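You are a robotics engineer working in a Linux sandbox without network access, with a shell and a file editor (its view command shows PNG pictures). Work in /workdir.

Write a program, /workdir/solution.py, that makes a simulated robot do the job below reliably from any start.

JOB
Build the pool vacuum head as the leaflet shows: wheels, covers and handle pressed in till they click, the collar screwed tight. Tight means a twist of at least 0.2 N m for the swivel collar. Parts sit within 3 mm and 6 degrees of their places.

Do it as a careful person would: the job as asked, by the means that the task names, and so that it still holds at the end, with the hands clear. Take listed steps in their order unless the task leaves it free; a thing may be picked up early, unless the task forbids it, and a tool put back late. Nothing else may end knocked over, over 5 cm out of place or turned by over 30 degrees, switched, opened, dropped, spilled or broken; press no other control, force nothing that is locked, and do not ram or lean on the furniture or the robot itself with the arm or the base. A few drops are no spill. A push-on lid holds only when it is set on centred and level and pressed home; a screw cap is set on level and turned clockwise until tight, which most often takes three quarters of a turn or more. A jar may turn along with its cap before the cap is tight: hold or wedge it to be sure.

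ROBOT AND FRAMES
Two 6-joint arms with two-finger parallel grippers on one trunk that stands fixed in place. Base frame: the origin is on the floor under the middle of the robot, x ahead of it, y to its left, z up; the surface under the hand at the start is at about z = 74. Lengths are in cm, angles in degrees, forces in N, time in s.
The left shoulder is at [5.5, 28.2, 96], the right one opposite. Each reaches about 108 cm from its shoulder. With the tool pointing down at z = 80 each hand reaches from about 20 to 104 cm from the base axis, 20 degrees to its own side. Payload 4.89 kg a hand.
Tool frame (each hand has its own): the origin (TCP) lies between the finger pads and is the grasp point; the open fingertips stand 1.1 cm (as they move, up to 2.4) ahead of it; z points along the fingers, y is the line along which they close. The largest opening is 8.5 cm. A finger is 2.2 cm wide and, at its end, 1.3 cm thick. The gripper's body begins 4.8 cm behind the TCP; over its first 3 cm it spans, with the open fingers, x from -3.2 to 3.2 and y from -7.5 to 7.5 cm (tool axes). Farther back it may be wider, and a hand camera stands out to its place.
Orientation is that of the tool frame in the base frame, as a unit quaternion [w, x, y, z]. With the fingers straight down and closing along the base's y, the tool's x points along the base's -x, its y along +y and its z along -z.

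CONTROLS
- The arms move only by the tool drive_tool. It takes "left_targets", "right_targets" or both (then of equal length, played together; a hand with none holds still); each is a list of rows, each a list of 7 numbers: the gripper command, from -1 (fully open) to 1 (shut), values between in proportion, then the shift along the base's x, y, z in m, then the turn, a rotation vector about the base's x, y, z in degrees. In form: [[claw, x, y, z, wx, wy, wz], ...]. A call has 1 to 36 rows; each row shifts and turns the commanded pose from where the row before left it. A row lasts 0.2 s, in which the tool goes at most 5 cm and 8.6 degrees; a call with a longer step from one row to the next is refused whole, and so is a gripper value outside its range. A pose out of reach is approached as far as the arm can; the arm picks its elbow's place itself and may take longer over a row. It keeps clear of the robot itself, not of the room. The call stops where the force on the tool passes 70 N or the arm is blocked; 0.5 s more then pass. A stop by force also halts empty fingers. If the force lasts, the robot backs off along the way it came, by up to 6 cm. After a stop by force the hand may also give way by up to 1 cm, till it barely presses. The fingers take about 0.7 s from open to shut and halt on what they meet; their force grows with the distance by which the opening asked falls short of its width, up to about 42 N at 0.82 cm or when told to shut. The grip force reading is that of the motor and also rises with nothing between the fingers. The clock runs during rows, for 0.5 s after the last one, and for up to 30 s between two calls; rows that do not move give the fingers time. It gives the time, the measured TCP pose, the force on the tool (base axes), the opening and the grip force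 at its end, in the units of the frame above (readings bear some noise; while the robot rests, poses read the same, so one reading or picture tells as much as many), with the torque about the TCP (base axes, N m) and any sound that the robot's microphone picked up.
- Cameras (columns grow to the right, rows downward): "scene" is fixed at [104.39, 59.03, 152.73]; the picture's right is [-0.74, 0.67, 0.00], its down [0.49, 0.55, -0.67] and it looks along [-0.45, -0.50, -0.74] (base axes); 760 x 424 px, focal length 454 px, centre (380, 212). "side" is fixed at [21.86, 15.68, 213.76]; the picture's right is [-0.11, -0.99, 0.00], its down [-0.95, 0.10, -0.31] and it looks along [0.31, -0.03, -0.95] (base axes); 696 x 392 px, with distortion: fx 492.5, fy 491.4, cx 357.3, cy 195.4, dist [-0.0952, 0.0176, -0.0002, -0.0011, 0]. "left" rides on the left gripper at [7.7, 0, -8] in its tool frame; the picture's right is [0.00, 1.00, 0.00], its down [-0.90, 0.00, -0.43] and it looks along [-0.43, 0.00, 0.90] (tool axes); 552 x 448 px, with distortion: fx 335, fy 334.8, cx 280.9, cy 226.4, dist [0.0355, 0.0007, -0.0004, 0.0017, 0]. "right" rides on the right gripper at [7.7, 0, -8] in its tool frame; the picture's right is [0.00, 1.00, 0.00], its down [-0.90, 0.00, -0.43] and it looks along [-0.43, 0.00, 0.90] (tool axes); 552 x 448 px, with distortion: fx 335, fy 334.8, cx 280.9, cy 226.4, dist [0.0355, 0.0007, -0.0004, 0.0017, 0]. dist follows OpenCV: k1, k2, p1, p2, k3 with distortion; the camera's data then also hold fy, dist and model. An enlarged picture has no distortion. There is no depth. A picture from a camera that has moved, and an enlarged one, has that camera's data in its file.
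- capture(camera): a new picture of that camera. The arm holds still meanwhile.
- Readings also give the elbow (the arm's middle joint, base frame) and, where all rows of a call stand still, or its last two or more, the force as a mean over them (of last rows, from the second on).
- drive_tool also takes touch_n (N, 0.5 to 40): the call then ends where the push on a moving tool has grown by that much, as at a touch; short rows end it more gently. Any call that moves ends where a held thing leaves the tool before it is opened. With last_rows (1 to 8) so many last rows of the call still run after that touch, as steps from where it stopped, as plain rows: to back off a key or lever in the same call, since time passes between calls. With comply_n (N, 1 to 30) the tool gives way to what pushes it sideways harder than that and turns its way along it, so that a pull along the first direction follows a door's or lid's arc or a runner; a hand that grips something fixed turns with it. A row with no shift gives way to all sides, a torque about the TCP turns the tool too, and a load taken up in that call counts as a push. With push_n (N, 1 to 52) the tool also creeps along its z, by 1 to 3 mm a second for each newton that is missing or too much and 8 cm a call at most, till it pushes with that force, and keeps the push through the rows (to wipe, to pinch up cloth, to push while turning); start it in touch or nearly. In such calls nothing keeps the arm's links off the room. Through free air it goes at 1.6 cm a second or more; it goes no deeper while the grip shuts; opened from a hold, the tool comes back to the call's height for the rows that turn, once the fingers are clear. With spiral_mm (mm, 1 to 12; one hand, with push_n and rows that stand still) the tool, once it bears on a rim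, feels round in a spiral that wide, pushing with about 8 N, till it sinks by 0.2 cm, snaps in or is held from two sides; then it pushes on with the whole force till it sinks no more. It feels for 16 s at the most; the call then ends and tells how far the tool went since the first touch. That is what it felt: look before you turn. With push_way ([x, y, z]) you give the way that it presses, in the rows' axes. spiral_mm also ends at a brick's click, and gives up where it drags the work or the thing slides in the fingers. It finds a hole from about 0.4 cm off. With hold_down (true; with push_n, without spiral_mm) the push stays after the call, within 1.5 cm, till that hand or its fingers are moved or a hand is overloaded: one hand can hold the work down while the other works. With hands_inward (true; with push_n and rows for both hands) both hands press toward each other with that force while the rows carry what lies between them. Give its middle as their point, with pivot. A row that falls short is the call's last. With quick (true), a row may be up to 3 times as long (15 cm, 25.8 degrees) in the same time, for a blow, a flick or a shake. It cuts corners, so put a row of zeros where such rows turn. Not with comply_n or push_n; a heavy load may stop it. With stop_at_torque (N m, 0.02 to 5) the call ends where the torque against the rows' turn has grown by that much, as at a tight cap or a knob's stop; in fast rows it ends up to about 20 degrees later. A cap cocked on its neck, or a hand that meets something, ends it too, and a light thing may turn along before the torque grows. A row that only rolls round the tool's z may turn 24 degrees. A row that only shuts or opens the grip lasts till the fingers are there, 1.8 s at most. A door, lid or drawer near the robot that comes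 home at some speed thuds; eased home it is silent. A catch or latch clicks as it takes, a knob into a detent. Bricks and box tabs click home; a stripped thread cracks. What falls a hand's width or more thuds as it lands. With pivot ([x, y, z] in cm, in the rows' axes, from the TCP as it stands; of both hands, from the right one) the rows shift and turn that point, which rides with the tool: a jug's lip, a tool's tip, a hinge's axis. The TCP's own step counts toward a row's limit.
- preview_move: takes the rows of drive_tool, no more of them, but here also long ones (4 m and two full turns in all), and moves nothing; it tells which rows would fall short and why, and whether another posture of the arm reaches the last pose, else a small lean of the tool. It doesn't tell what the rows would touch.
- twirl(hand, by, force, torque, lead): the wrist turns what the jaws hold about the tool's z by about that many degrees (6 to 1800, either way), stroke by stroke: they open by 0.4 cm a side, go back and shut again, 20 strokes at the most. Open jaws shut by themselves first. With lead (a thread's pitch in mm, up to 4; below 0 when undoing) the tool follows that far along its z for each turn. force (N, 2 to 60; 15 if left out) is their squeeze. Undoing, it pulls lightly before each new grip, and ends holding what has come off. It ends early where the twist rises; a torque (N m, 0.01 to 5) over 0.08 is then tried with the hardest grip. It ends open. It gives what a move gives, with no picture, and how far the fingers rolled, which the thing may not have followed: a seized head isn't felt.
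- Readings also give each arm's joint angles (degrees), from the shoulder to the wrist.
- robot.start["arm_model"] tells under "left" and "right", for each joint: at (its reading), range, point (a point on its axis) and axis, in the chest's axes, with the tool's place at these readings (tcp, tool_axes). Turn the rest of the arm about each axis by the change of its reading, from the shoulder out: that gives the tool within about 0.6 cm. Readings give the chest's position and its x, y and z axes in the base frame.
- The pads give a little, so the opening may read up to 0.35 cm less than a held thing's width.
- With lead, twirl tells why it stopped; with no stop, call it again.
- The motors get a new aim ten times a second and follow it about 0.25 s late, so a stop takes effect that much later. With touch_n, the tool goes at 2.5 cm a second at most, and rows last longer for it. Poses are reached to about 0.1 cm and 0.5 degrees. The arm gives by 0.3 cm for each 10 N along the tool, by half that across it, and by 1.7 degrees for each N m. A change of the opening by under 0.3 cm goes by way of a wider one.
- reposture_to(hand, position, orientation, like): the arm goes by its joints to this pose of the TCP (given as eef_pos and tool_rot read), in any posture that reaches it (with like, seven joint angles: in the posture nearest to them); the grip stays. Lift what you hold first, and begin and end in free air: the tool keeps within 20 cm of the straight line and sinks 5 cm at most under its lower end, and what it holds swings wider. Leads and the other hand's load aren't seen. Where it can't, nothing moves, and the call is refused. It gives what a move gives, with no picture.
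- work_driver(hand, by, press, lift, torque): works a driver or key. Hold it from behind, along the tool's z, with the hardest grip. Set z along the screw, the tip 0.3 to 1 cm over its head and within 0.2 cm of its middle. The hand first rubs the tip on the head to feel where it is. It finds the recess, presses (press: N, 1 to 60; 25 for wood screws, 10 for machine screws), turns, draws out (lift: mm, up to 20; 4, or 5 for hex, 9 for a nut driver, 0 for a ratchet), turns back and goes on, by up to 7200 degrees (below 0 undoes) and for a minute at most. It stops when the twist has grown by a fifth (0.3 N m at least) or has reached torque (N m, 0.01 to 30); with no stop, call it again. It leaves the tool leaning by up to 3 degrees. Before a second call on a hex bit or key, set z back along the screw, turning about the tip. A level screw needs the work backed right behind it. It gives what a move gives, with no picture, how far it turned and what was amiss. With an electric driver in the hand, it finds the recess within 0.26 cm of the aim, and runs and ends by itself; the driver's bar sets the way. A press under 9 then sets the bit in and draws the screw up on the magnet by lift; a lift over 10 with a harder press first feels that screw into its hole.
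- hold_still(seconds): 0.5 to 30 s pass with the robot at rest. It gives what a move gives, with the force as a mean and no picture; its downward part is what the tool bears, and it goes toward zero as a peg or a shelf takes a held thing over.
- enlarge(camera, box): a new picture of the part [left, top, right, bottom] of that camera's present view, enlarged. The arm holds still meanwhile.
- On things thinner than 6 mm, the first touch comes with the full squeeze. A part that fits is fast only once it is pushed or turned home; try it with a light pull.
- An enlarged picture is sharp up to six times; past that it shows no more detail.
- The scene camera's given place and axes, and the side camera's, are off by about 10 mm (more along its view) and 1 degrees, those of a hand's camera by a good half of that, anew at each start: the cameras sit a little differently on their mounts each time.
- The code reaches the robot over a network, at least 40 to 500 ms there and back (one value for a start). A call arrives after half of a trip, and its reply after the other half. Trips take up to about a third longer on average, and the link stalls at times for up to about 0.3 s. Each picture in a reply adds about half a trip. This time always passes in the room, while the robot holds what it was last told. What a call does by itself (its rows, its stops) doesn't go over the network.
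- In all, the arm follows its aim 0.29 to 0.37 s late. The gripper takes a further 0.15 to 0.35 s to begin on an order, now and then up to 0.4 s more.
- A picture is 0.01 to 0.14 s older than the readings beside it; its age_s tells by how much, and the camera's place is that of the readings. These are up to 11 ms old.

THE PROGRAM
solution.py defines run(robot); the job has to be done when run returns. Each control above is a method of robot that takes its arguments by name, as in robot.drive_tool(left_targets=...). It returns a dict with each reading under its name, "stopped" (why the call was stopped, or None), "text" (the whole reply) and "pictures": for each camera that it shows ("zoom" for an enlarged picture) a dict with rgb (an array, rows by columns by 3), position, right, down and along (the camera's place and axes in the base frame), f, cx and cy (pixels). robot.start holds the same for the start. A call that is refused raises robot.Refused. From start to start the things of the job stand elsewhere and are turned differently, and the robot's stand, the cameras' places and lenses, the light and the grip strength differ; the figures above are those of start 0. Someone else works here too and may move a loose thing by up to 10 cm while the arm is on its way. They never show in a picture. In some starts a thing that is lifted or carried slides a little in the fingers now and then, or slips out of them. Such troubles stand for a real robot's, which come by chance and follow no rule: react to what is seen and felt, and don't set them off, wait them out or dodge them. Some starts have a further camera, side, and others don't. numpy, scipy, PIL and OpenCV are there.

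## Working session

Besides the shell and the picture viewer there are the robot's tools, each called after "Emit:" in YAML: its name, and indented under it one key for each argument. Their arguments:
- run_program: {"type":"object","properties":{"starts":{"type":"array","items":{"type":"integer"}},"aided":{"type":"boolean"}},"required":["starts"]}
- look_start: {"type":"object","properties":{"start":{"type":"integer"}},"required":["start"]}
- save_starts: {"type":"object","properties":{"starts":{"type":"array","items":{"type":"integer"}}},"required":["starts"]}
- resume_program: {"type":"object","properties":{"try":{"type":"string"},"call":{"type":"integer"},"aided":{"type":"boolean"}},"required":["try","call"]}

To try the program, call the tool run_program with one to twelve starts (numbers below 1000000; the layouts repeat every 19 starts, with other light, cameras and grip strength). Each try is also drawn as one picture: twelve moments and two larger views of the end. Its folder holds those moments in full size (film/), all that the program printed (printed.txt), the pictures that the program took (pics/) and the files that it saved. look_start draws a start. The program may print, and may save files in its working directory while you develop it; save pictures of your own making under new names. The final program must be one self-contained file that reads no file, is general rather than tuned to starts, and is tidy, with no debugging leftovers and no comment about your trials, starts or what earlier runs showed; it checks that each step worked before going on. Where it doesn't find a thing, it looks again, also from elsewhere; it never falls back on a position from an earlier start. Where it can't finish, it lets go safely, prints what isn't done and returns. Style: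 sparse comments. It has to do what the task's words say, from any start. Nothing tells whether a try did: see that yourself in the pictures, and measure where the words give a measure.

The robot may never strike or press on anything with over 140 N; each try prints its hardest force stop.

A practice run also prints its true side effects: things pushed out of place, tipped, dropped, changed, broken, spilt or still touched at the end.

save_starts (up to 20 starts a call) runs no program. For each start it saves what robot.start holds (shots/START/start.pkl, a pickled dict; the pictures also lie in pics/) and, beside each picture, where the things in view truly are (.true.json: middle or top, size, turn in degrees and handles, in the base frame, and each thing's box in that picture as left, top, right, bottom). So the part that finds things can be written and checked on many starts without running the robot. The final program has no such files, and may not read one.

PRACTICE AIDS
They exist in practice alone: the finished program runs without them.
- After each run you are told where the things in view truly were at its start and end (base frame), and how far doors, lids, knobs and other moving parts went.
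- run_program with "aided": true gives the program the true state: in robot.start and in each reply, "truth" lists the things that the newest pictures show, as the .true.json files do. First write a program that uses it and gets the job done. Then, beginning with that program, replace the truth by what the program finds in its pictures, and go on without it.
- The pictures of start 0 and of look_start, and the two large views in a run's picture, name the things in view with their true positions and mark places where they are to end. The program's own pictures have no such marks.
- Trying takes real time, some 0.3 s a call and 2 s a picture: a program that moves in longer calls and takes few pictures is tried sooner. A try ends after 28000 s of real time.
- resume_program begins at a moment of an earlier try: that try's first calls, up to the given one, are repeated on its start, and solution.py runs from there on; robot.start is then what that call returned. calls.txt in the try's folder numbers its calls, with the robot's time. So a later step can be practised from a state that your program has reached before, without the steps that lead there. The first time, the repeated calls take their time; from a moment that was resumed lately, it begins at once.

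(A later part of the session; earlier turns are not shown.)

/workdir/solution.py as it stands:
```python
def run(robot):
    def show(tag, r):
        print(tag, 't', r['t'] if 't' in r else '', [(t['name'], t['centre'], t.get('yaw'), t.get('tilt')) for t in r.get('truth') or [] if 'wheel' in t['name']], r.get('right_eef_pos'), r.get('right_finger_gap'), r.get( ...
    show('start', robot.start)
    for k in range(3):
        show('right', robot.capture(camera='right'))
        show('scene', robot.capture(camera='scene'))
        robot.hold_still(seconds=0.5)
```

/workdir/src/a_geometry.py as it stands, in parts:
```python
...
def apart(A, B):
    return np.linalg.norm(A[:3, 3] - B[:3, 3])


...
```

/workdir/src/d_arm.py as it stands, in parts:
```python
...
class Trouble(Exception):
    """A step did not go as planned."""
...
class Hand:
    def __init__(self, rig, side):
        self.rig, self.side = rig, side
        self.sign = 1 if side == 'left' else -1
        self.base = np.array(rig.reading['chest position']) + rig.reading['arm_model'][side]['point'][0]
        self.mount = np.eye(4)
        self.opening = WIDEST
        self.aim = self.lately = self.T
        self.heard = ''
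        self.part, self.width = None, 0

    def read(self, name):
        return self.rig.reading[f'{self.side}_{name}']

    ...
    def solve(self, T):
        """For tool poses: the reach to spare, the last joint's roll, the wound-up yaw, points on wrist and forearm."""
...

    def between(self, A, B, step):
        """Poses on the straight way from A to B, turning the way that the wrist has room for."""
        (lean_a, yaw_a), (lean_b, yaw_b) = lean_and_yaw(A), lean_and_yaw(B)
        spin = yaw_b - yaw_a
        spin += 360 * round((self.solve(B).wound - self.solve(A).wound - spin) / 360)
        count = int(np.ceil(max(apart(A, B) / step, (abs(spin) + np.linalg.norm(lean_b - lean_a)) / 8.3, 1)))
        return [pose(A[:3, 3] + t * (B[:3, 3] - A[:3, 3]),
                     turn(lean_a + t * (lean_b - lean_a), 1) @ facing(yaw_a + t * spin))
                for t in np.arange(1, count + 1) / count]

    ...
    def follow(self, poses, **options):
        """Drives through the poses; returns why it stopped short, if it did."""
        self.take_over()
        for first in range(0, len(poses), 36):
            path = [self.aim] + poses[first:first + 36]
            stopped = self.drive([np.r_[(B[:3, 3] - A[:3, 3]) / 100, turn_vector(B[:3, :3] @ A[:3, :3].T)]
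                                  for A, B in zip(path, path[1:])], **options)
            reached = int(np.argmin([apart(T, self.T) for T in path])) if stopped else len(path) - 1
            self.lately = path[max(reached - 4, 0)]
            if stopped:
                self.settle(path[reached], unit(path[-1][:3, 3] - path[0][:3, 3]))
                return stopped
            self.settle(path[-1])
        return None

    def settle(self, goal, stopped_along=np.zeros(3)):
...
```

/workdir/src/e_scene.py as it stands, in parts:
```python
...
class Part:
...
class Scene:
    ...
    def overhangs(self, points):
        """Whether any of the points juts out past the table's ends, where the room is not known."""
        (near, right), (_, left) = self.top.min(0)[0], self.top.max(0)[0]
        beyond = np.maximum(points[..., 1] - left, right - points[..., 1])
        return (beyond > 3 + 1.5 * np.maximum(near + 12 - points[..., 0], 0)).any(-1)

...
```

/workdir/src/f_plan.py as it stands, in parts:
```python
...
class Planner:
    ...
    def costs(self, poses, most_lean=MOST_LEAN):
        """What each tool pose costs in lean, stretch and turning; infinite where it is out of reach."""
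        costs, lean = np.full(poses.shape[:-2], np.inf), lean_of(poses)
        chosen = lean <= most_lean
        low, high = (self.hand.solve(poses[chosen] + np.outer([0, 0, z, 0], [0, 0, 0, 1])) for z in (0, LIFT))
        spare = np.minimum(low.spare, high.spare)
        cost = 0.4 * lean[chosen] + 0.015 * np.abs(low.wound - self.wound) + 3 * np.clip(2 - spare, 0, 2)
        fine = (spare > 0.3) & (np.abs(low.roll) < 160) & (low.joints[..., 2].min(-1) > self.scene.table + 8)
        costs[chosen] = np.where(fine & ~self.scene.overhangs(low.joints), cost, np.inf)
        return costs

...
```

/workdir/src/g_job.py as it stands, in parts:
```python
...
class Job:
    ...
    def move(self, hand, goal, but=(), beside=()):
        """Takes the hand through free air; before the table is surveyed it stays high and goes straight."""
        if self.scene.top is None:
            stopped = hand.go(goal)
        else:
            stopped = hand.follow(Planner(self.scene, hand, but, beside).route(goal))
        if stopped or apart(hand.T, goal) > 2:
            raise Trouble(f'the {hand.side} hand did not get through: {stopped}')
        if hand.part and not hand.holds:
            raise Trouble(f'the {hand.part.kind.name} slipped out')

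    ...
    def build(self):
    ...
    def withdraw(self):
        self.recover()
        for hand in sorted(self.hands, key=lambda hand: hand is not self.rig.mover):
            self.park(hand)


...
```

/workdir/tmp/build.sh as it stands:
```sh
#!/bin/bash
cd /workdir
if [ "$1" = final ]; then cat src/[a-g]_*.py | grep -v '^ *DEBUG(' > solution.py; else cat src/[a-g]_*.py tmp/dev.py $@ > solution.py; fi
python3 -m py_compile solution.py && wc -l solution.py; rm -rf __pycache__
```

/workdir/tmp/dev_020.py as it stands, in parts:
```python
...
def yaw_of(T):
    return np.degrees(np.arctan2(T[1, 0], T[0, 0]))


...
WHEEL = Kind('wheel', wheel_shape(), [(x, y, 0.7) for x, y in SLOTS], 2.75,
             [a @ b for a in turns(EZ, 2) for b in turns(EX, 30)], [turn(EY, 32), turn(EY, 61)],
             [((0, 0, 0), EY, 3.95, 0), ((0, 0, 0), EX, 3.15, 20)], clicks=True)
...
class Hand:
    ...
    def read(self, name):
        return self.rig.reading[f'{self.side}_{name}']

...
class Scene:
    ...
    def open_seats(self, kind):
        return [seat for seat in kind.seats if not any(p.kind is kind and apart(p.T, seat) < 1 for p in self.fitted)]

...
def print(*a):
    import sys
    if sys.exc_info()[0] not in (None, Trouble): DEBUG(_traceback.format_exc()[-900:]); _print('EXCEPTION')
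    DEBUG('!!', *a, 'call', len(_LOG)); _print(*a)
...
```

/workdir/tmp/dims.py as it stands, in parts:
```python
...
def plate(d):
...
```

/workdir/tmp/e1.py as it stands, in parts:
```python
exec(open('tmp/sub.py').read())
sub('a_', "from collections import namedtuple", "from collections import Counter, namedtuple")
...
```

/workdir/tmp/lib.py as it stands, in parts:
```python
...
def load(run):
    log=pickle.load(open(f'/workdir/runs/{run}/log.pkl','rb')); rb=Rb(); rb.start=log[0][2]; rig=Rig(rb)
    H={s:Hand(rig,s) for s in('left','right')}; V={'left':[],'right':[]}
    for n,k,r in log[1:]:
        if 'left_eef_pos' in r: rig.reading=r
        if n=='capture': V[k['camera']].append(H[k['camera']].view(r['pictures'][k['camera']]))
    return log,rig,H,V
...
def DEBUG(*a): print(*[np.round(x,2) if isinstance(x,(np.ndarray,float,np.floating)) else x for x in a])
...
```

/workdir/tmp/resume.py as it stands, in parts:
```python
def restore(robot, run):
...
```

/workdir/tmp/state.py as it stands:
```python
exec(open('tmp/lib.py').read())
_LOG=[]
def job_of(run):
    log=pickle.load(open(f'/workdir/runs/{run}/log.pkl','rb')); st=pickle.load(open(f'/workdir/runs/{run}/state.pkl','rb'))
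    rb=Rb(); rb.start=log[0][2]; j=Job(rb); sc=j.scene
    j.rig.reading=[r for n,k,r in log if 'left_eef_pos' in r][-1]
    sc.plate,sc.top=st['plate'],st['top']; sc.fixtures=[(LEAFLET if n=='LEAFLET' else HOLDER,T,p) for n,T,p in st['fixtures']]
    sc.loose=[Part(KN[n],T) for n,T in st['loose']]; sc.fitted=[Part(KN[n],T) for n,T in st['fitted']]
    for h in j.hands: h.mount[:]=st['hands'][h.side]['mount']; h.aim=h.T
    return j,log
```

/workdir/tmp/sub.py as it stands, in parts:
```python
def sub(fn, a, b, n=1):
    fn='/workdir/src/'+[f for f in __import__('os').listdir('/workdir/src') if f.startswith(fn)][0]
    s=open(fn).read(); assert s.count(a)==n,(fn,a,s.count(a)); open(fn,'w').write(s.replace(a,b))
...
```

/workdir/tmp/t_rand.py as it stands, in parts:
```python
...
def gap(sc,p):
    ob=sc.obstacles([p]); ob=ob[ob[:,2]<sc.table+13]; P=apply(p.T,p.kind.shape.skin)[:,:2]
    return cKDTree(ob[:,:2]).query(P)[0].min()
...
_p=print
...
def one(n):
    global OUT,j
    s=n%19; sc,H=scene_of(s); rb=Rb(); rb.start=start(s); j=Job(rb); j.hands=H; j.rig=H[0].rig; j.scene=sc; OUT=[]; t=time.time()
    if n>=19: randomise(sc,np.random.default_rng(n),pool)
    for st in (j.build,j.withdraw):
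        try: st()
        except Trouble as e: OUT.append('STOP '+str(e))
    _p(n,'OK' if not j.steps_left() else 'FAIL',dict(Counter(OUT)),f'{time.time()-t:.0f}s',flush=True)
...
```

Emit:
resume_program:
  try: "020_start2019"
  call: 51
  aided: true

```text
start 2019: the program ran to its end; ended at 129 s after 9 calls; force stops 0; side effects: vac wheel2 on the floor; picture: runs/022_start2019/film.png
truly, at the start (base frame, cm): vacuum plate middle [66.3, -21.8, 75.8], turned -90.0 degrees; steel weight middle [60.3, -58.0, 74.9], turned 24.0 degrees; steel weight middle [85.7, -27.1, 74.9], turned -164.0 degrees; steel weight middle [55.7, -24.7, 74.9], turned -110.0 degrees; steel weight middle [61.5, -45.0, 74.9], turned 131.0 degrees; hose swivel middle [97.0, -23.6, 76.0], turned 69.0 degrees; vacuum wheel middle [74.3, 20.9, 76.0], turned 15.0 degrees; vacuum wheel middle [79.0, -3.9, 76.0], turned 12.0 degrees; vacuum wheel middle [58.9, 2.6, 76.0], turned -20.0 degrees; vacuum wheel middle [90.2, -4.6, 76.0], turned -53.0 degrees; weight cover middle [90.7, -36.2, 75.1], turned 170.0 degrees; weight cover middle [83.4, -57.9, 75.1], turned -2.0 degrees; swivel collar middle [82.2, -19.1, 74.9], turned -136.0 degrees; pole handle middle [81.3, -33.5, 79.9], turned -129.0 degrees; parts holder middle [73.8, 6.0, 74.6], turned -90.0 degrees
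truly, at the end (base frame, cm): vacuum plate middle [66.3, -21.7, 75.8], turned -90.0 degrees; steel weight middle [60.3, -58.0, 74.9], turned 24.0 degrees; steel weight middle [85.7, -27.1, 74.9], turned -164.0 degrees; steel weight middle [55.7, -24.7, 74.9], turned -110.0 degrees; steel weight middle [61.5, -45.0, 74.9], turned 131.0 degrees; hose swivel middle [97.0, -23.6, 76.0], turned 69.0 degrees; vacuum wheel middle [74.3, 20.9, 76.0], turned 15.0 degrees; vacuum wheel middle [62.2, -35.7, 76.1], turned 90.0 degrees; vacuum wheel middle [3.1, -38.8, 2.0], turned -52.0 degrees; vacuum wheel middle [90.2, -4.6, 76.0], turned -53.0 degrees; weight cover middle [90.7, -36.2, 75.1], turned 170.0 degrees; weight cover middle [83.4, -57.9, 75.1], turned -2.0 degrees; swivel collar middle [82.2, -19.1, 74.9], turned -136.0 degrees; pole handle middle [81.3, -33.5, 79.9], turned -129.0 degrees; parts holder middle [73.8, 6.0, 74.6], turned -90.0 degrees
start t 123.8 [('vacuum wheel', [74.3, 20.9, 76.0], 15.0, 0), ('vacuum wheel', [62.2, -35.7, 76.1], 90.0, 1), ('vacuum wheel', [54.2, 8.6, 76.0], -135.0, 175), ('vacuum wheel', [90.2, -4.6, 76.0], -53.0, 0)] [58.79, 2.59, 80.58] 5.81 None
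right t  [('vacuum wheel', [74.3, 20.9, 76.0], 15.0, 0), ('vacuum wheel', [62.2, -35.7, 76.1], 90.0, 1), ('vacuum wheel', [52.0, 9.0, 74.4], -111.0, 98), ('vacuum wheel', [90.2, -4.6, 76.0], -53.0, 0)] None None None
scene t  [('vacuum wheel', [74.3, 20.9, 76.0], 15.0, 0), ('vacuum wheel', [62.2, -35.7, 76.1], 90.0, 1), ('vacuum wheel', [44.6, 8.5, 5.1], -100.0, 134), ('vacuum wheel', [90.2, -4.6, 76.0], -53.0, 0)] None None None
right t  [('vacuum wheel', [74.3, 20.9, 76.0], 15.0, 0), ('vacuum wheel', [62.2, -35.7, 76.1], 90.0, 1), ('vacuum wheel', [4.3, -37.8, 2.0], -52.0, 40), ('vacuum wheel', [90.2, -4.6, 76.0], -53.0, 0)] None None None
scene t  [('vacuum wheel', [74.3, 20.9, 76.0], 15.0, 0), ('vacuum wheel', [62.2, -35.7, 76.1], 90.0, 1), ('vacuum wheel', [3.1, -38.8, 2.0], -52.0, 85), ('vacuum wheel', [90.2, -4.6, 76.0], -53.0, 0)] None None None
right t  [('vacuum wheel', [74.3, 20.9, 76.0], 15.0, 0), ('vacuum wheel', [62.2, -35.7, 76.1], 90.0, 1), ('vacuum wheel', [3.1, -38.8, 2.0], -52.0, 85), ('vacuum wheel', [90.2, -4.6, 76.0], -53.0, 0)] None None None
scene t  [('vacuum wheel', [74.3, 20.9, 76.0], 15.0, 0), ('vacuum wheel', [62.2, -35.7, 76.1], 90.0, 1), ('vacuum wheel', [3.1, -38.8, 2.0], -52.0, 85), ('vacuum wheel', [90.2, -4.6, 76.0], -53.0, 0)] None None None
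```

Emit:
resume_program:
  try: "020_start2019"
  call: 50
  aided: true

```text
start 2019: the program ran to its end; ended at 128 s after 9 calls; force stops 0; side effects: none; picture: runs/023_start2019/film.png
truly, at the start (base frame, cm): vacuum plate middle [66.3, -21.8, 75.8], turned -90.0 degrees; steel weight middle [60.3, -58.0, 74.9], turned 24.0 degrees; steel weight middle [85.7, -27.1, 74.9], turned -164.0 degrees; steel weight middle [55.7, -24.7, 74.9], turned -110.0 degrees; steel weight middle [61.5, -45.0, 74.9], turned 131.0 degrees; hose swivel middle [97.0, -23.6, 76.0], turned 69.0 degrees; vacuum wheel middle [74.3, 20.9, 76.0], turned 15.0 degrees; vacuum wheel middle [79.0, -3.9, 76.0], turned 12.0 degrees; vacuum wheel middle [58.9, 2.6, 76.0], turned -20.0 degrees; vacuum wheel middle [90.2, -4.6, 76.0], turned -53.0 degrees; weight cover middle [90.7, -36.2, 75.1], turned 170.0 degrees; weight cover middle [83.4, -57.9, 75.1], turned -2.0 degrees; swivel collar middle [82.2, -19.1, 74.9], turned -136.0 degrees; pole handle middle [81.3, -33.5, 79.9], turned -129.0 degrees; parts holder middle [73.8, 6.0, 74.6], turned -90.0 degrees
truly, at the end (base frame, cm): vacuum plate middle [66.3, -21.7, 75.8], turned -90.0 degrees; steel weight middle [60.3, -58.0, 74.9], turned 24.0 degrees; steel weight middle [85.7, -27.1, 74.9], turned -164.0 degrees; steel weight middle [55.7, -24.7, 74.9], turned -110.0 degrees; steel weight middle [61.5, -45.0, 74.9], turned 131.0 degrees; hose swivel middle [97.0, -23.6, 76.0], turned 69.0 degrees; vacuum wheel middle [74.3, 20.9, 76.0], turned 15.0 degrees; vacuum wheel middle [62.2, -35.7, 76.1], turned 90.0 degrees; vacuum wheel middle [58.9, 2.6, 76.0], turned -20.0 degrees; vacuum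 wheel middle [90.2, -4.6, 76.0], turned -53.0 degrees; weight cover middle [90.7, -36.2, 75.1], turned 170.0 degrees; weight cover middle [83.4, -57.9, 75.1], turned -2.0 degrees; swivel collar middle [82.2, -19.1, 74.9], turned -136.0 degrees; pole handle middle [81.3, -33.5, 79.9], turned -129.0 degrees; parts holder middle [73.8, 6.0, 74.6], turned -90.0 degrees
start t 122.0 [('vacuum wheel', [74.3, 20.9, 76.0], 15.0, 0), ('vacuum wheel', [62.2, -35.7, 76.1], 90.0, 1), ('vacuum wheel', [58.9, 2.6, 76.0], -20.0, 0), ('vacuum wheel', [90.2, -4.6, 76.0], -53.0, 0)] [58.73, 2.76, 85.89] 5.79 None
right t  [('vacuum wheel', [74.3, 20.9, 76.0], 15.0, 0), ('vacuum wheel', [62.2, -35.7, 76.1], 90.0, 1), ('vacuum wheel', [58.9, 2.6, 76.0], -20.0, 0), ('vacuum wheel', [90.2, -4.6, 76.0], -53.0, 0)] None None None
scene t  [('vacuum wheel', [74.3, 20.9, 76.0], 15.0, 0), ('vacuum wheel', [62.2, -35.7, 76.1], 90.0, 1), ('vacuum wheel', [58.9, 2.6, 76.0], -20.0, 0), ('vacuum wheel', [90.2, -4.6, 76.0], -53.0, 0)] None None None
right t  [('vacuum wheel', [74.3, 20.9, 76.0], 15.0, 0), ('vacuum wheel', [62.2, -35.7, 76.1], 90.0, 1), ('vacuum wheel', [58.9, 2.6, 76.0], -20.0, 0), ('vacuum wheel', [90.2, -4.6, 76.0], -53.0, 0)] None None None
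scene t  [('vacuum wheel', [74.3, 20.9, 76.0], 15.0, 0), ('vacuum wheel', [62.2, -35.7, 76.1], 90.0, 1), ('vacuum wheel', [58.9, 2.6, 76.0], -20.0, 0), ('vacuum wheel', [90.2, -4.6, 76.0], -53.0, 0)] None None None
right t  [('vacuum wheel', [74.3, 20.9, 76.0], 15.0, 0), ('vacuum wheel', [62.2, -35.7, 76.1], 90.0, 1), ('vacuum wheel', [58.9, 2.6, 76.0], -20.0, 0), ('vacuum wheel', [90.2, -4.6, 76.0], -53.0, 0)] None None None
scene t  [('vacuum wheel', [74.3, 20.9, 76.0], 15.0, 0), ('vacuum wheel', [62.2, -35.7, 76.1], 90.0, 1), ('vacuum wheel', [58.9, 2.6, 76.0], -20.0, 0), ('vacuum wheel', [90.2, -4.6, 76.0], -53.0, 0)] None None None
```

```bash
cd /workdir; cp tmp/dev_020.py solution.py; grep -n -v '^  ' runs/020_start2015/debug.txt | sed -n 18,50p | cut -c1-200; cat > tmp/e.py <<'EOF'
exec(open('tmp/state.py').read())
j,log=job_of('020_start2015'); sc=j.scene
print(sc.plate[:3,3],yaw_of(sc.plate),sc.top[:,0].min(0),sc.top[:,0].max(0))
for p in sc.loose: print(p.kind.name,p.T[:3,3].round(1),p.T[:3,0].round(2))
for s,T,_ in sc.fixtures: print(T[:3,3],yaw_of(T))
print(sc.open_seats(WHEEL), [h.base for h in j.hands])
am=log[0][2]['arm_model']
for s in am:
    for k,v in am[s].items(): print(s,k,np.round(v,2).tolist() if not isinstance(v,(dict,str)) else v)
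for i,(n,k,r) in enumerate(log):
    if 'meet' in r.get('text',''): print(i,r['text'][:1500]); break
EOF
python3 tmp/e.py
```

```text
18:wheel left [62.03 52.53 75.98] cost 8.57 lean 0.0 t 74.1 call 37
25:wheel left [48.76 39.74 75.98] cost 7.48 lean 0.0 t 130.2 call 50
28:!! fitting the wheel: the fingers did not close on it call 55
29:seed [46.73 32.25] 3 [(0.41, 'wheel'), (0.4, 'wheel'), (0.35, 'wheel'), (0.33, 'wheel')]
30:wheel left [85.02 25.11 75.98] cost 10.56 lean 0.0 t 159.5 call 63
37:wheel left [81.24 16.08 75.98] cost 13.69 lean 12.0 t 195.4 call 75
44:wheel right [46.97 31.87 75.47] cost 36.89 lean 61.0 t 225.6 call 87
45:!! fitting the wheel: the right hand did not get through: None call 89
46:wheel right [46.97 31.87 75.47] cost 31.19 lean 61.0 t 236.4 call 89
47:!! fitting the wheel: the right hand did not get through: None call 90
48:wheel right [46.97 31.87 75.47] cost 31.19 lean 61.0 t 237.9 call 90
49:!! fitting the wheel: the right hand did not get through: None call 91
50:wheel right [46.97 31.87 75.47] cost 31.19 lean 61.0 t 239.5 call 91
51:!! fitting the wheel: the right hand did not get through: None call 92
52:wheel right [46.97 31.87 75.47] cost 31.19 lean 61.0 t 241.1 call 92
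53:!! fitting the wheel: the right hand did not get through: None call 93
54:wheel right [46.97 31.87 75.47] cost 31.19 lean 61.0 t 242.5 call 93
55:!! fitting the wheel: the right hand did not get through: None call 94
56:wheel right [46.97 31.87 75.47] cost 31.19 lean 61.0 t 244.1 call 94
57:!! fitting the wheel: the right hand did not get through: None call 95
58:wheel right [46.97 31.87 75.47] cost 31.19 lean 61.0 t 245.6 call 95
59:!! fitting the wheel: the right hand did not get through: None call 96
60:wheel right [46.97 31.87 75.47] cost 31.19 lean 61.0 t 247.2 call 96
61:!! fitting the wheel: the right hand did not get through: None call 97
62:wheel right [46.97 31.87 75.47] cost 31.19 lean 61.0 t 248.7 call 97
63:!! fitting the wheel: the right hand did not get through: None call 98
64:wheel right [46.97 31.87 75.47] cost 31.19 lean 61.0 t 250.3 call 98
65:!! fitting the wheel: the right hand did not get through: None call 99
66:wheel right [46.97 31.87 75.47] cost 31.19 lean 61.0 t 251.8 call 99
67:!! fitting the wheel: the right hand did not get through: None call 100
68:wheel right [46.97 31.87 75.47] cost 31.19 lean 61.0 t 253.3 call 100
69:!! fitting the wheel: the right hand did not get through: None call 101
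70:wheel right [46.97 31.87 75.47] cost 31.19 lean 61.0 t 254.8 call 101
[59.63350384  7.85977928 75.37952032] -89.94707333385689 [ 44.679226 -51.17338 ] [113.67922  67.82662]
cover [83.2  7.3 75.1] [ 0.99 -0.15 -0.  ]
cover [72.7 -6.3 75.1] [0.95 0.32 0.  ]
collar [ 69.4 -27.   74.9] [ 1. -0. -0.]
swivel [73.7 13.1 76. ] [ 1. -0.  0.]
handle [74.5 22.  79.9] [-0.3   0.95  0.  ]
weight [ 70.6 -13.7  74.9] [0.18 0.98 0.  ]
weight [76.5  0.3 74.9] [-0.99  0.12  0.  ]
weight [ 53.6 -13.4  74.9] [0.78 0.63 0.  ]
weight [ 77.6 -14.1  74.9] [ 0.99  0.1  -0.  ]
wheel [47.  31.9 75.5] [-0.47  0.13 -0.87]
[90.5887102   9.74887384 73.97977347] -2.7900328732331796
[63.7879959  35.93862239 73.98101879] 89.99690460511628
[array([[  1. ,   0. ,   0. , -14. ],
       [  0. ,   1. ,   0. ,   4. ],
       [  0. ,   0. ,   1. ,   0.7],
       [  0. ,   0. ,   0. ,   1. ]])] [array([ 5.98, 42.  , 96.  ]), array([  5.98, -42.  ,  96.  ])]
left at [-2.1, 12.0, 0.0, 96.62, 108.63, 89.98, -2.1]
left range [[-170.0, 170.0], [-95.0, 112.0], [0.0, 0.0], [2.0, 164.0], [-66.0, 273.0], [-170.0, 170.0], [-175.0, 175.0]]
left point [[6.0, 42.0, 0.0], [6.51, 28.21, 0.0], [6.51, 28.21, 0.0], [14.86, 41.62, 41.57], [51.98, 42.99, 29.05], [52.44, 30.29, 29.05], [62.44, 30.66, 19.06]]
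left axis [[0.0, 0.0, -1.0], [-0.04, 1.0, 0.0], [0.0, 0.0, 0.0], [-0.04, 1.0, 0.0], [0.04, -1.0, 0.0], [1.0, 0.04, 0.0], [-0.0, 0.0, 1.0]]Traceback (most recent call last):
  File "/workdir/tmp/e.py", line 9, in <module>
    for k,v in am[s].items(): print(s,k,np.round(v,2).tolist() if not isinstance(v,(dict,str)) else v)
                                        ~~~~~~~~^^^^^
    return _wrapfunc(a, 'round', decimals=decimals, out=out)
    return _wrapit(obj, method, *args, **kwds)
    result = getattr(arr, method)(*args, **kwds)
numpy._core._exceptions._UFuncOutputCastingError: Cannot cast ufunc 'multiply' output from dtype('float64') to dtype('bool') with casting rule 'same_kind'
```

```bash
cd /workdir; grep -n -B22 -A14 'would not go in' runs/020_start2013/debug.txt | cut -c1-210; grep -h '!!' runs/020_start20{07,11,12,13,14,16,17,18,20,21}/debug.txt runs/018*/debug.txt | sed 's/ call.*//' | sort | uniq -c
```

```text
81-  refine [0.53 0.53] [-0.01 -0.11] -0.06
82-  gap 4.0 [-0.   -0.01 -0.  ]
83-  plate 0.73 [ 0.04 -0.03  0.05] -0.1
84-  held [0.71 0.68 0.7  0.72] [-0.02 -0.03  0.    0.   -0.    0.78] [-0.07 -0.02  0.06 -0.   -2.73  0.  ]
85-  lowered -0.03 [ 0.05  0.03 -0.03] [0.4, -0.9, -0.2] 
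86-  plate 0.75 [-0.07 -0.03  0.03] -0.01
87-  seated weight [0.7  0.69] [0.04 0.65] [0.08 4.23]
88-weight right [ 76.88 -30.02  74.9 ] cost 9.01 lean 0.0 t 372.6 call 162
89-  refine [0.66 0.66] [0.03 0.06] 0.17
90-  gap 4.01 [-0.03 -0.03 -0.01]
91-  plate 0.76 [0.02 0.06 0.04] 0.06
92-  held [0.67 0.65 0.68 0.66] [ 0.03  0.04 -0.   -0.    0.   -0.76] [ 0.16  0.06 -0.19 -0.02 -0.9  -0.73]
93-  lowered 0.2 [-0.08 -0.02  0.2 ] [-1.3, -1.3, 1.1] 
94-  plate 0.77 [ 0.04 -0.01  0.04] 0.08
95-  held [0.71 0.69 0.68 0.67] [-0.07  0.   -0.   -0.02 -0.    1.17] [-0.07 -0.   -0.   -0.02 -0.    1.16]
96-  lowered 0.18 [-0.03  0.    0.18] [0.4, 2.4, 0.1] 
97-  plate 0.76 [ 0.02 -0.01  0.04] 0.11
98-  held [0.7  0.67 0.69 0.7 ] [ 0.07 -0.    0.    0.   -0.   -0.28] [-0.05 -0.03  0.12  0.02 -1.73 -0.02]
99-  lowered 0.19 [-0.    0.01  0.19] [-0.6, 0.4, 1.3] 
100-  plate 0.76 [-0.01 -0.01  0.02] 0.06
101-  held [0.69 0.66 0.68 0.68] [ 0.01  0.04  0.    0.   -0.   -0.15] [-0.15  0.02  0.15  0.01 -1.79 -0.15]
102-  lowered 0.8 [-0.02  0.06  0.8 ] [-0.2, 0.2, 0.5] 
103:!! fitting the weight: it would not go in call 187
104-  held [0.69 0.66 0.63 0.62] [-0.15 -0.01 -0.   -0.   -0.    0.02] [-0.15 -0.01 -0.   -0.   -0.    0.02]
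105-weight right [ 77.8  -12.46  76.3 ] cost 6.61 lean 0.0 t 430.5 call 194
106-  refine [0.71 0.71] [-0.05  0.02] 0.27
107-  gap 4.0 [-0.05 -0.05 -0.06]
108-  plate 0.76 [0.   0.02 0.05] -0.19
109-  held [0.69 0.66 0.69 0.71] [-0.02 -0.   -0.   -0.   -0.    1.22] [-0.08 -0.02  0.07 -0.   -3.21  0.01]
110-  lowered -0.02 [ 0.05  0.07 -0.02] [0.1, -0.1, 0.9] 
111-  plate 0.75 [-0.05  0.01  0.04] -0.05
112-  seated weight [0.68 0.69] [0.08 0.01] [0.13 4.91]
113-weight right [ 79.28 -28.22  74.9 ] cost 9.31 lean 0.0 t 450.2 call 206
114-  refine [0.75 0.75] [-0.02  0.01] -0.19
115-  gap 3.99 [ 0.04 -0.06 -0.08]
116-  plate 0.75 [ 0.01 -0.02  0.04] 0.02
117-  held [0.65 0.62 0.64 0.64] [ 0.04  0.03 -0.    0.    0.   -1.3 ] [ 0.28  0.   -0.31  0.    0.07 -0.01]
      1 !! Not done: fitting the weight, fitting the cover, fitting the swivel, fitting the collar, tightening the collar, fitting the handle
      1 !! Stopped: fitting the weight failed too often
     21 !! The vacuum head is built.
      3 !! fitting the cover: the fingers did not close on it
      1 !! fitting the swivel: the fingers did not close on it
      3 !! fitting the weight: it is not where it was
      2 !! fitting the weight: it would not go in
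     12 !! fitting the weight: none is to be seen
      1 !! fitting the weight: the fingers did not close on it
      1 !! fitting the weight: the left hand did not get through: stopped in row 11 (left hand): the held thing left the tool; the commanded pose is now the measured one
      1 !! fitting the weight: the right hand did not get through: stopped in row 14 (right hand): the held thing left the tool; the commanded pose is now the measured one
      1 !! fitting the weight: the right hand did not get through: stopped in row 7 (right hand): the held thing left the tool; the commanded pose is now the measured one
      1 !! fitting the wheel: the fingers did not close on it
      1 !! fitting the wheel: the left hand did not get through: stopped in row 12 (left hand): the held thing left the tool; the commanded pose is now the measured one
      1 !! fitting the wheel: the left hand did not get through: stopped in row 23 (left hand): the held thing left the tool; the commanded pose is now the measured one
      1 !! fitting the wheel: the left hand did not get through: stopped in row 9 (left hand): the held thing left the tool; the commanded pose is now the measured one
      8 !! tightening the collar: twirl was refused: the controller broke the
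```

```bash
cd /workdir; cp -r src tmp/src_020; cat tmp/sub.py; cat > tmp/e.py <<'EOF'
exec(open('tmp/sub.py').read())
sub('d', """        self.part, self.width = None, 0

    def read""", """        self.part, self.width = None, 0
        self.barred = [(self.base[0] + 12, -self.base[1], 33)]  # circles the wrist keeps out of; first the other arm

    def read""")
sub('d', """    def between(self, A, B, step):""", """    def unbarred(self, posture):
        circles = np.array(self.barred)
        return (np.linalg.norm(posture.joints[..., :1, :2] - circles[:, :2], axis=-1) > circles[:, 2]).all(-1)

    def between(self, A, B, step):""")
sub('f', """        costs[chosen] = np.where(fine & ~self.scene.overhangs(low.joints), cost, np.inf)""",
 """        costs[chosen] = np.where(fine & self.hand.unbarred(low) & ~self.scene.overhangs(low.joints), cost, np.inf)""")
sub('g', """        if stopped or apart(hand.T, goal) > 2:
            raise Trouble(f'the {hand.side} hand did not get through: {stopped}')
""", """        if stopped:
            raise Trouble(f'the {hand.side} hand did not get through: {stopped}')
        if apart(hand.T, goal) > 2:
            hand.barred.append((*hand.solve(goal).joints[0, :2], 7))
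            raise Trouble(f'the {hand.side} hand fell short')
""")
EOF
python3 tmp/e.py; cat > tmp/e2.py <<'EOF'
import sys
sys.argv=['x']; exec(open('tmp/t_rand.py').read())
st=pickle.load(open('runs/020_start2015/state.pkl','rb')); log=pickle.load(open('runs/020_start2015/log.pkl','rb'))
for geometric in (1,0):
    rb=Rb(); rb.start=log[0][2]; j=Job(rb); sc=j.scene
    sc.plate,sc.top=st['plate'],st['top']; sc.fixtures=[(LEAFLET if n=='LEAFLET' else HOLDER,T,p) for n,T,p in st['fixtures']]
    sc.loose=[Part(KN[n],T) for n,T in st['loose']]; sc.fitted=[Part(KN[n],T) for n,T in st['fitted']]
    OUT=[]; DEBUG=lambda *a:_p(*[np.round(x,1) if isinstance(x,(np.ndarray,float)) else x for x in a]) if a[0] in('wheel','relay') else 0
    if not geometric:
        for h in j.hands: h.barred=[(0,0,0)]
    j.build(); _p(OUT)
EOF
python3 tmp/e2.py
```

```text
def sub(fn, a, b, n=1):
    fn='/workdir/src/'+[f for f in __import__('os').listdir('/workdir/src') if f.startswith(fn)][0]
    s=open(fn).read(); assert s.count(a)==n,(fn,a,s.count(a)); open(fn,'w').write(s.replace(a,b))
def between(fn, a, b, new):
    fn='/workdir/src/'+[f for f in __import__('os').listdir('/workdir/src') if f.startswith(fn)][0]
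    s=open(fn).read(); i=s.index(a); j=s.index(b,i) if b else len(s); open(fn,'w').write(s[:i]+new+s[j:])
relay wheel left [47.  31.9 75.5] 0.2 call 0
wheel left [59.6 49.9 76. ] cost 6.9 lean 0.0 t 0.0 call 0
relay cover right [72.7 -6.3 75.1] 0.2 call 0
['Rwhe', 'Rcov']
wheel right [47.  31.9 75.5] cost 36.9 lean 61.0 t 0.0 call 0
relay cover right [72.7 -6.3 75.1] 0.2 call 0
['Rcov']
```

```bash
cd /workdir; cat > tmp/ex10.py <<'EOF'

def _run(robot):
    job = restore(robot, '020_start2015'); job.rig.mover = None
    for h in job.hands: h.barred = [(0, 0, 0)]; h.opening = h.gap
    job.survey = lambda: None
    steps = job.steps_left
    job.steps_left = lambda: [s for s in steps() if 'wheel' in s[0]]
    job.build(); job.withdraw(); print([h.barred for h in job.hands])
EOF
tmp/build.sh tmp/resume.py tmp/ex10.py; sed -n 84,90p runs/020_start2015/calls.txt
```

```text
1850 solution.py
84 223.7 s drive_tool
85 225.6 s drive_tool
86 226.1 s capture
87 230.4 s drive_tool
88 236.4 s drive_tool
89 237.9 s drive_tool
90 239.5 s drive_tool
```

Emit:
resume_program:
  try: "020_start2015"
  call: 85

```text
start 2015: the program ran to its end; ended at 315 s after 37 calls; force stops 0; side effects: none; picture: runs/024_start2015/film.png
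truly, at the start (base frame, cm): vacuum plate middle [59.7, 7.8, 75.8], turned -90.0 degrees; steel weight middle [76.6, 0.4, 74.9], turned -7.0 degrees; steel weight middle [77.7, -14.1, 74.9], turned -174.0 degrees; steel weight middle [53.7, -13.5, 74.9], turned 39.0 degrees; steel weight middle [70.7, -13.7, 74.9], turned -101.0 degrees; hose swivel middle [73.7, 13.1, 76.0], turned 176.0 degrees; vacuum wheel middle [81.2, 16.1, 76.0], turned 158.0 degrees; vacuum wheel middle [48.7, 39.8, 76.0], turned 53.0 degrees; vacuum wheel middle [61.9, 52.5, 76.0], turned -171.0 degrees; vacuum wheel middle [85.0, 25.1, 76.0], turned -40.0 degrees; weight cover middle [83.2, 7.4, 75.1], turned 81.0 degrees; weight cover middle [72.8, -6.3, 75.1], turned 18.0 degrees; swivel collar middle [69.5, -27.0, 74.9], turned -170.0 degrees; pole handle middle [74.4, 22.1, 79.9], turned 109.0 degrees; parts holder middle [63.8, 36.0, 74.6], turned -90.0 degrees
truly, at the end (base frame, cm): vacuum plate middle [59.6, 8.0, 75.8], turned -90.0 degrees; steel weight middle [76.6, 0.4, 74.9], turned -7.0 degrees; steel weight middle [77.7, -14.1, 74.9], turned -174.0 degrees; steel weight middle [53.7, -13.5, 74.9], turned 39.0 degrees; steel weight middle [70.7, -13.7, 74.9], turned -101.0 degrees; hose swivel middle [73.7, 13.1, 76.0], turned 176.0 degrees; vacuum wheel middle [55.5, 22.0, 76.1], turned 90.0 degrees; vacuum wheel middle [63.5, 22.0, 76.1], turned 91.0 degrees; vacuum wheel middle [55.7, -6.0, 76.1], turned -90.0 degrees; vacuum wheel middle [63.7, -6.0, 76.1], turned -89.0 degrees; weight cover middle [83.2, 7.4, 75.1], turned 81.0 degrees; weight cover middle [72.8, -6.3, 75.1], turned 18.0 degrees; swivel collar middle [69.5, -27.0, 74.9], turned -170.0 degrees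; pole handle middle [74.4, 22.1, 79.9], turned 109.0 degrees; parts holder middle [63.8, 36.0, 74.6], turned -90.0 degrees
fitting the wheel: the right hand fell short
fitting the wheel: it is not where it was
[[(0, 0, 0)], [(0, 0, 0), (24.85829385575381, 37.790013364555506, 7)]]
calls 38 cpu 3 wall 70 t 315.1
```

```bash
cd /workdir; cat runs/024_start2015/debug.txt | cut -c1-200; ls runs/024_start2015 runs/024_start2015/pics | head -50
```

```text
wheel right [46.97 31.87 75.47] cost 36.89 lean 61.0 t 221.8 call 1
!! fitting the wheel: the right hand fell short call 3
relay wheel left [46.97 31.87 75.47] 0.24 call 3
gone wheel [46.97 31.87 75.47]
!! fitting the wheel: it is not where it was call 6
seed [50.65 30.65] 3 [(0.49, 'wheel'), (0.46, 'wheel'), (0.25, 'wheel'), (0.24, 'wheel')]
relay wheel left [51.02 30.47 75.47] 0.24 call 13
  refine [0.51 0.51] [ 0.16 -0.08] -0.0
  gap 3.94 [0.13 0.02 0.08]
  held [0.48 0.49 0.49 0.46] [-0.13 -0.02 -0.05 -0.97 -0.01  2.66] [-0.18 -0.1  -0.06 -0.22 -0.    0.6 ]
wheel left [59.63 49.86 75.98] cost 6.9 lean 0.0 t 282.8 call 24
  refine [0.59 0.59] [-0.08  0.02] -0.32
  gap 3.93 [-0.01 -0.04 -0.03]
  plate 0.56 [ 0.04 -0.03  0.02] 0.3
  held [0.78 0.75 0.72 0.73] [-0.1   0.03  0.    0.    0.    0.1 ] [-0.1   0.03  0.    0.    0.    0.09]
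  lowered -0.0 [-0.07 -0.03 -0.  ] [0.7, 0.3, -0.1] snap
  plate 0.66 [0.   0.02 0.02] 0.28
!! [[(0, 0, 0)], [(0, 0, 0), (24.85829385575381, 37.790013364555506, 7)]] call 38
runs/024_start2015:
calls.txt
debug.txt
film
film.png
log.pkl
pics
printed.txt
solution.py
state.pkl

runs/024_start2015/pics:
114_left.json
114_left.png
118_left.json
118_left.png
120_left.json
120_left.png
122_left.json
122_left.png
125_left.json
125_left.png
130_left.json
130_left.png
137_left.json
137_left.png
143_left.json
143_left.png
149_left.json
149_left.png
```

```bash
cd /workdir; tmp/build.sh; (timeout 560 python3 tmp/t_rand.py $(seq 0 2 70) > tmp/o1.txt 2>&1 &  timeout 560 python3 tmp/t_rand.py $(seq 1 2 71) > tmp/o2.txt 2>&1; wait); cat tmp/o1.txt tmp/o2.txt | sort -n | cut -c1-150 | grep -v "OK {}" ; cat tmp/o1.txt tmp/o2.txt | wc -l
```

```text
1823 solution.py
1 OK {'Rcov': 1} 4s
3 OK {'Rhan': 1} 3s
6 OK {'Rwhe': 1} 3s
10 OK {'Rcov': 1} 2s
16 OK {'Rhan': 1} 4s
18 OK {'Rwhe': 3, 'Rhan': 1} 9s
22 OK {'Rwhe': 1, 'Rhan': 1} 9s
23 OK {'Rwei': 1, 'Rcov': 1} 2s
25 OK {'Rwhe': 1, 'Rwei': 1} 12s
27 OK {'Rwhe': 1} 2s
28 OK {'Rwhe': 2} 8s
29 OK {'Rhan': 1, 'Rwei': 1, 'Rcov': 1} 4s
33 OK {'Rwhe': 1} 11s
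36 OK {'Rhan': 1} 24s
37 OK {'Rwhe': 1, 'Rwei': 1} 16s
38 OK {'Rhan': 1} 6s
39 OK {'Rhan': 1} 13s
41 OK {'Rhan': 1, 'Rcov': 1} 4s
43 OK {'Rhan': 1} 10s
44 OK {'Rwhe': 1, 'Rcov': 1} 11s
46 OK {'Rwhe': 1} 3s
47 OK {'Rhan': 1, 'Rwei': 1} 5s
48 OK {'Rwei': 1, 'Rswi': 1} 2s
51 OK {'Rswi': 1} 3s
52 OK {'Rwhe': 1} 10s
54 OK {'Rcol': 1, 'Rcov': 1} 3s
55 OK {'Rhan': 1} 6s
56 OK {'Rwhe': 1, 'Rhan': 1} 12s
59 OK {'Rhan': 1} 9s
60 OK {'Rwei': 1} 3s
61 FAIL {'Rhan': 1, 'fitting the cover: there is no way to take hold of it': 12, 'STOP fitting the cover failed too often': 1} 6s
63 OK {'Rwhe': 2, 'Rhan': 1} 15s
65 OK {'Rhan': 1, 'Rcov': 1} 4s
67 OK {'Rwei': 1} 2s
72
```

```bash
cd /workdir; cat > tmp/e2.py <<'EOF'
import sys
sys.argv=['x']; exec(open('tmp/t_rand.py').read())
one(61); sc=j.scene
_p(sc.plate[:3,3],yaw_of(sc.plate),sc.top[:,0].min(0),sc.top[:,0].max(0))
for p in sc.loose: _p(p.kind.name,p.T[:3,3].round(1),round(yaw_of(p.T)),round(gap(sc,p),1))
for s,T,_ in sc.fixtures: _p(T[:3,3],yaw_of(T))
Hand.unbarred=lambda s,p:True
one(61)
EOF
python3 tmp/e2.py
```

```text
61 FAIL {'Rhan': 1, 'fitting the cover: there is no way to take hold of it': 12, 'STOP fitting the cover failed too often': 1} 6s
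[75.6  8.1 75.4] -87.92861999906076 [ 58.6 -56.9] [129.6  69.1]
cover [103.9 -12.5  75.2] -111 3.4
collar [ 80.6 -28.6  74.9] 30 17.5
swivel [95.2 12.8 76. ] -30 4.3
handle [84.6 53.1 79.9] -30 10.2
[102.26926964  16.11888563  74.00013641] -11.523297657028257
[78.590311   36.05525197 73.99893201] 88.78112523917123
61 FAIL {'Rhan': 1, 'fitting the cover: there is no way to take hold of it': 12, 'STOP fitting the cover failed too often': 1} 6s
```

```bash
cd /workdir; df -h . | tail -1; tmp/build.sh
```

```text
/dev/vda        252G  2.2G   80G   3% /
1823 solution.py
```

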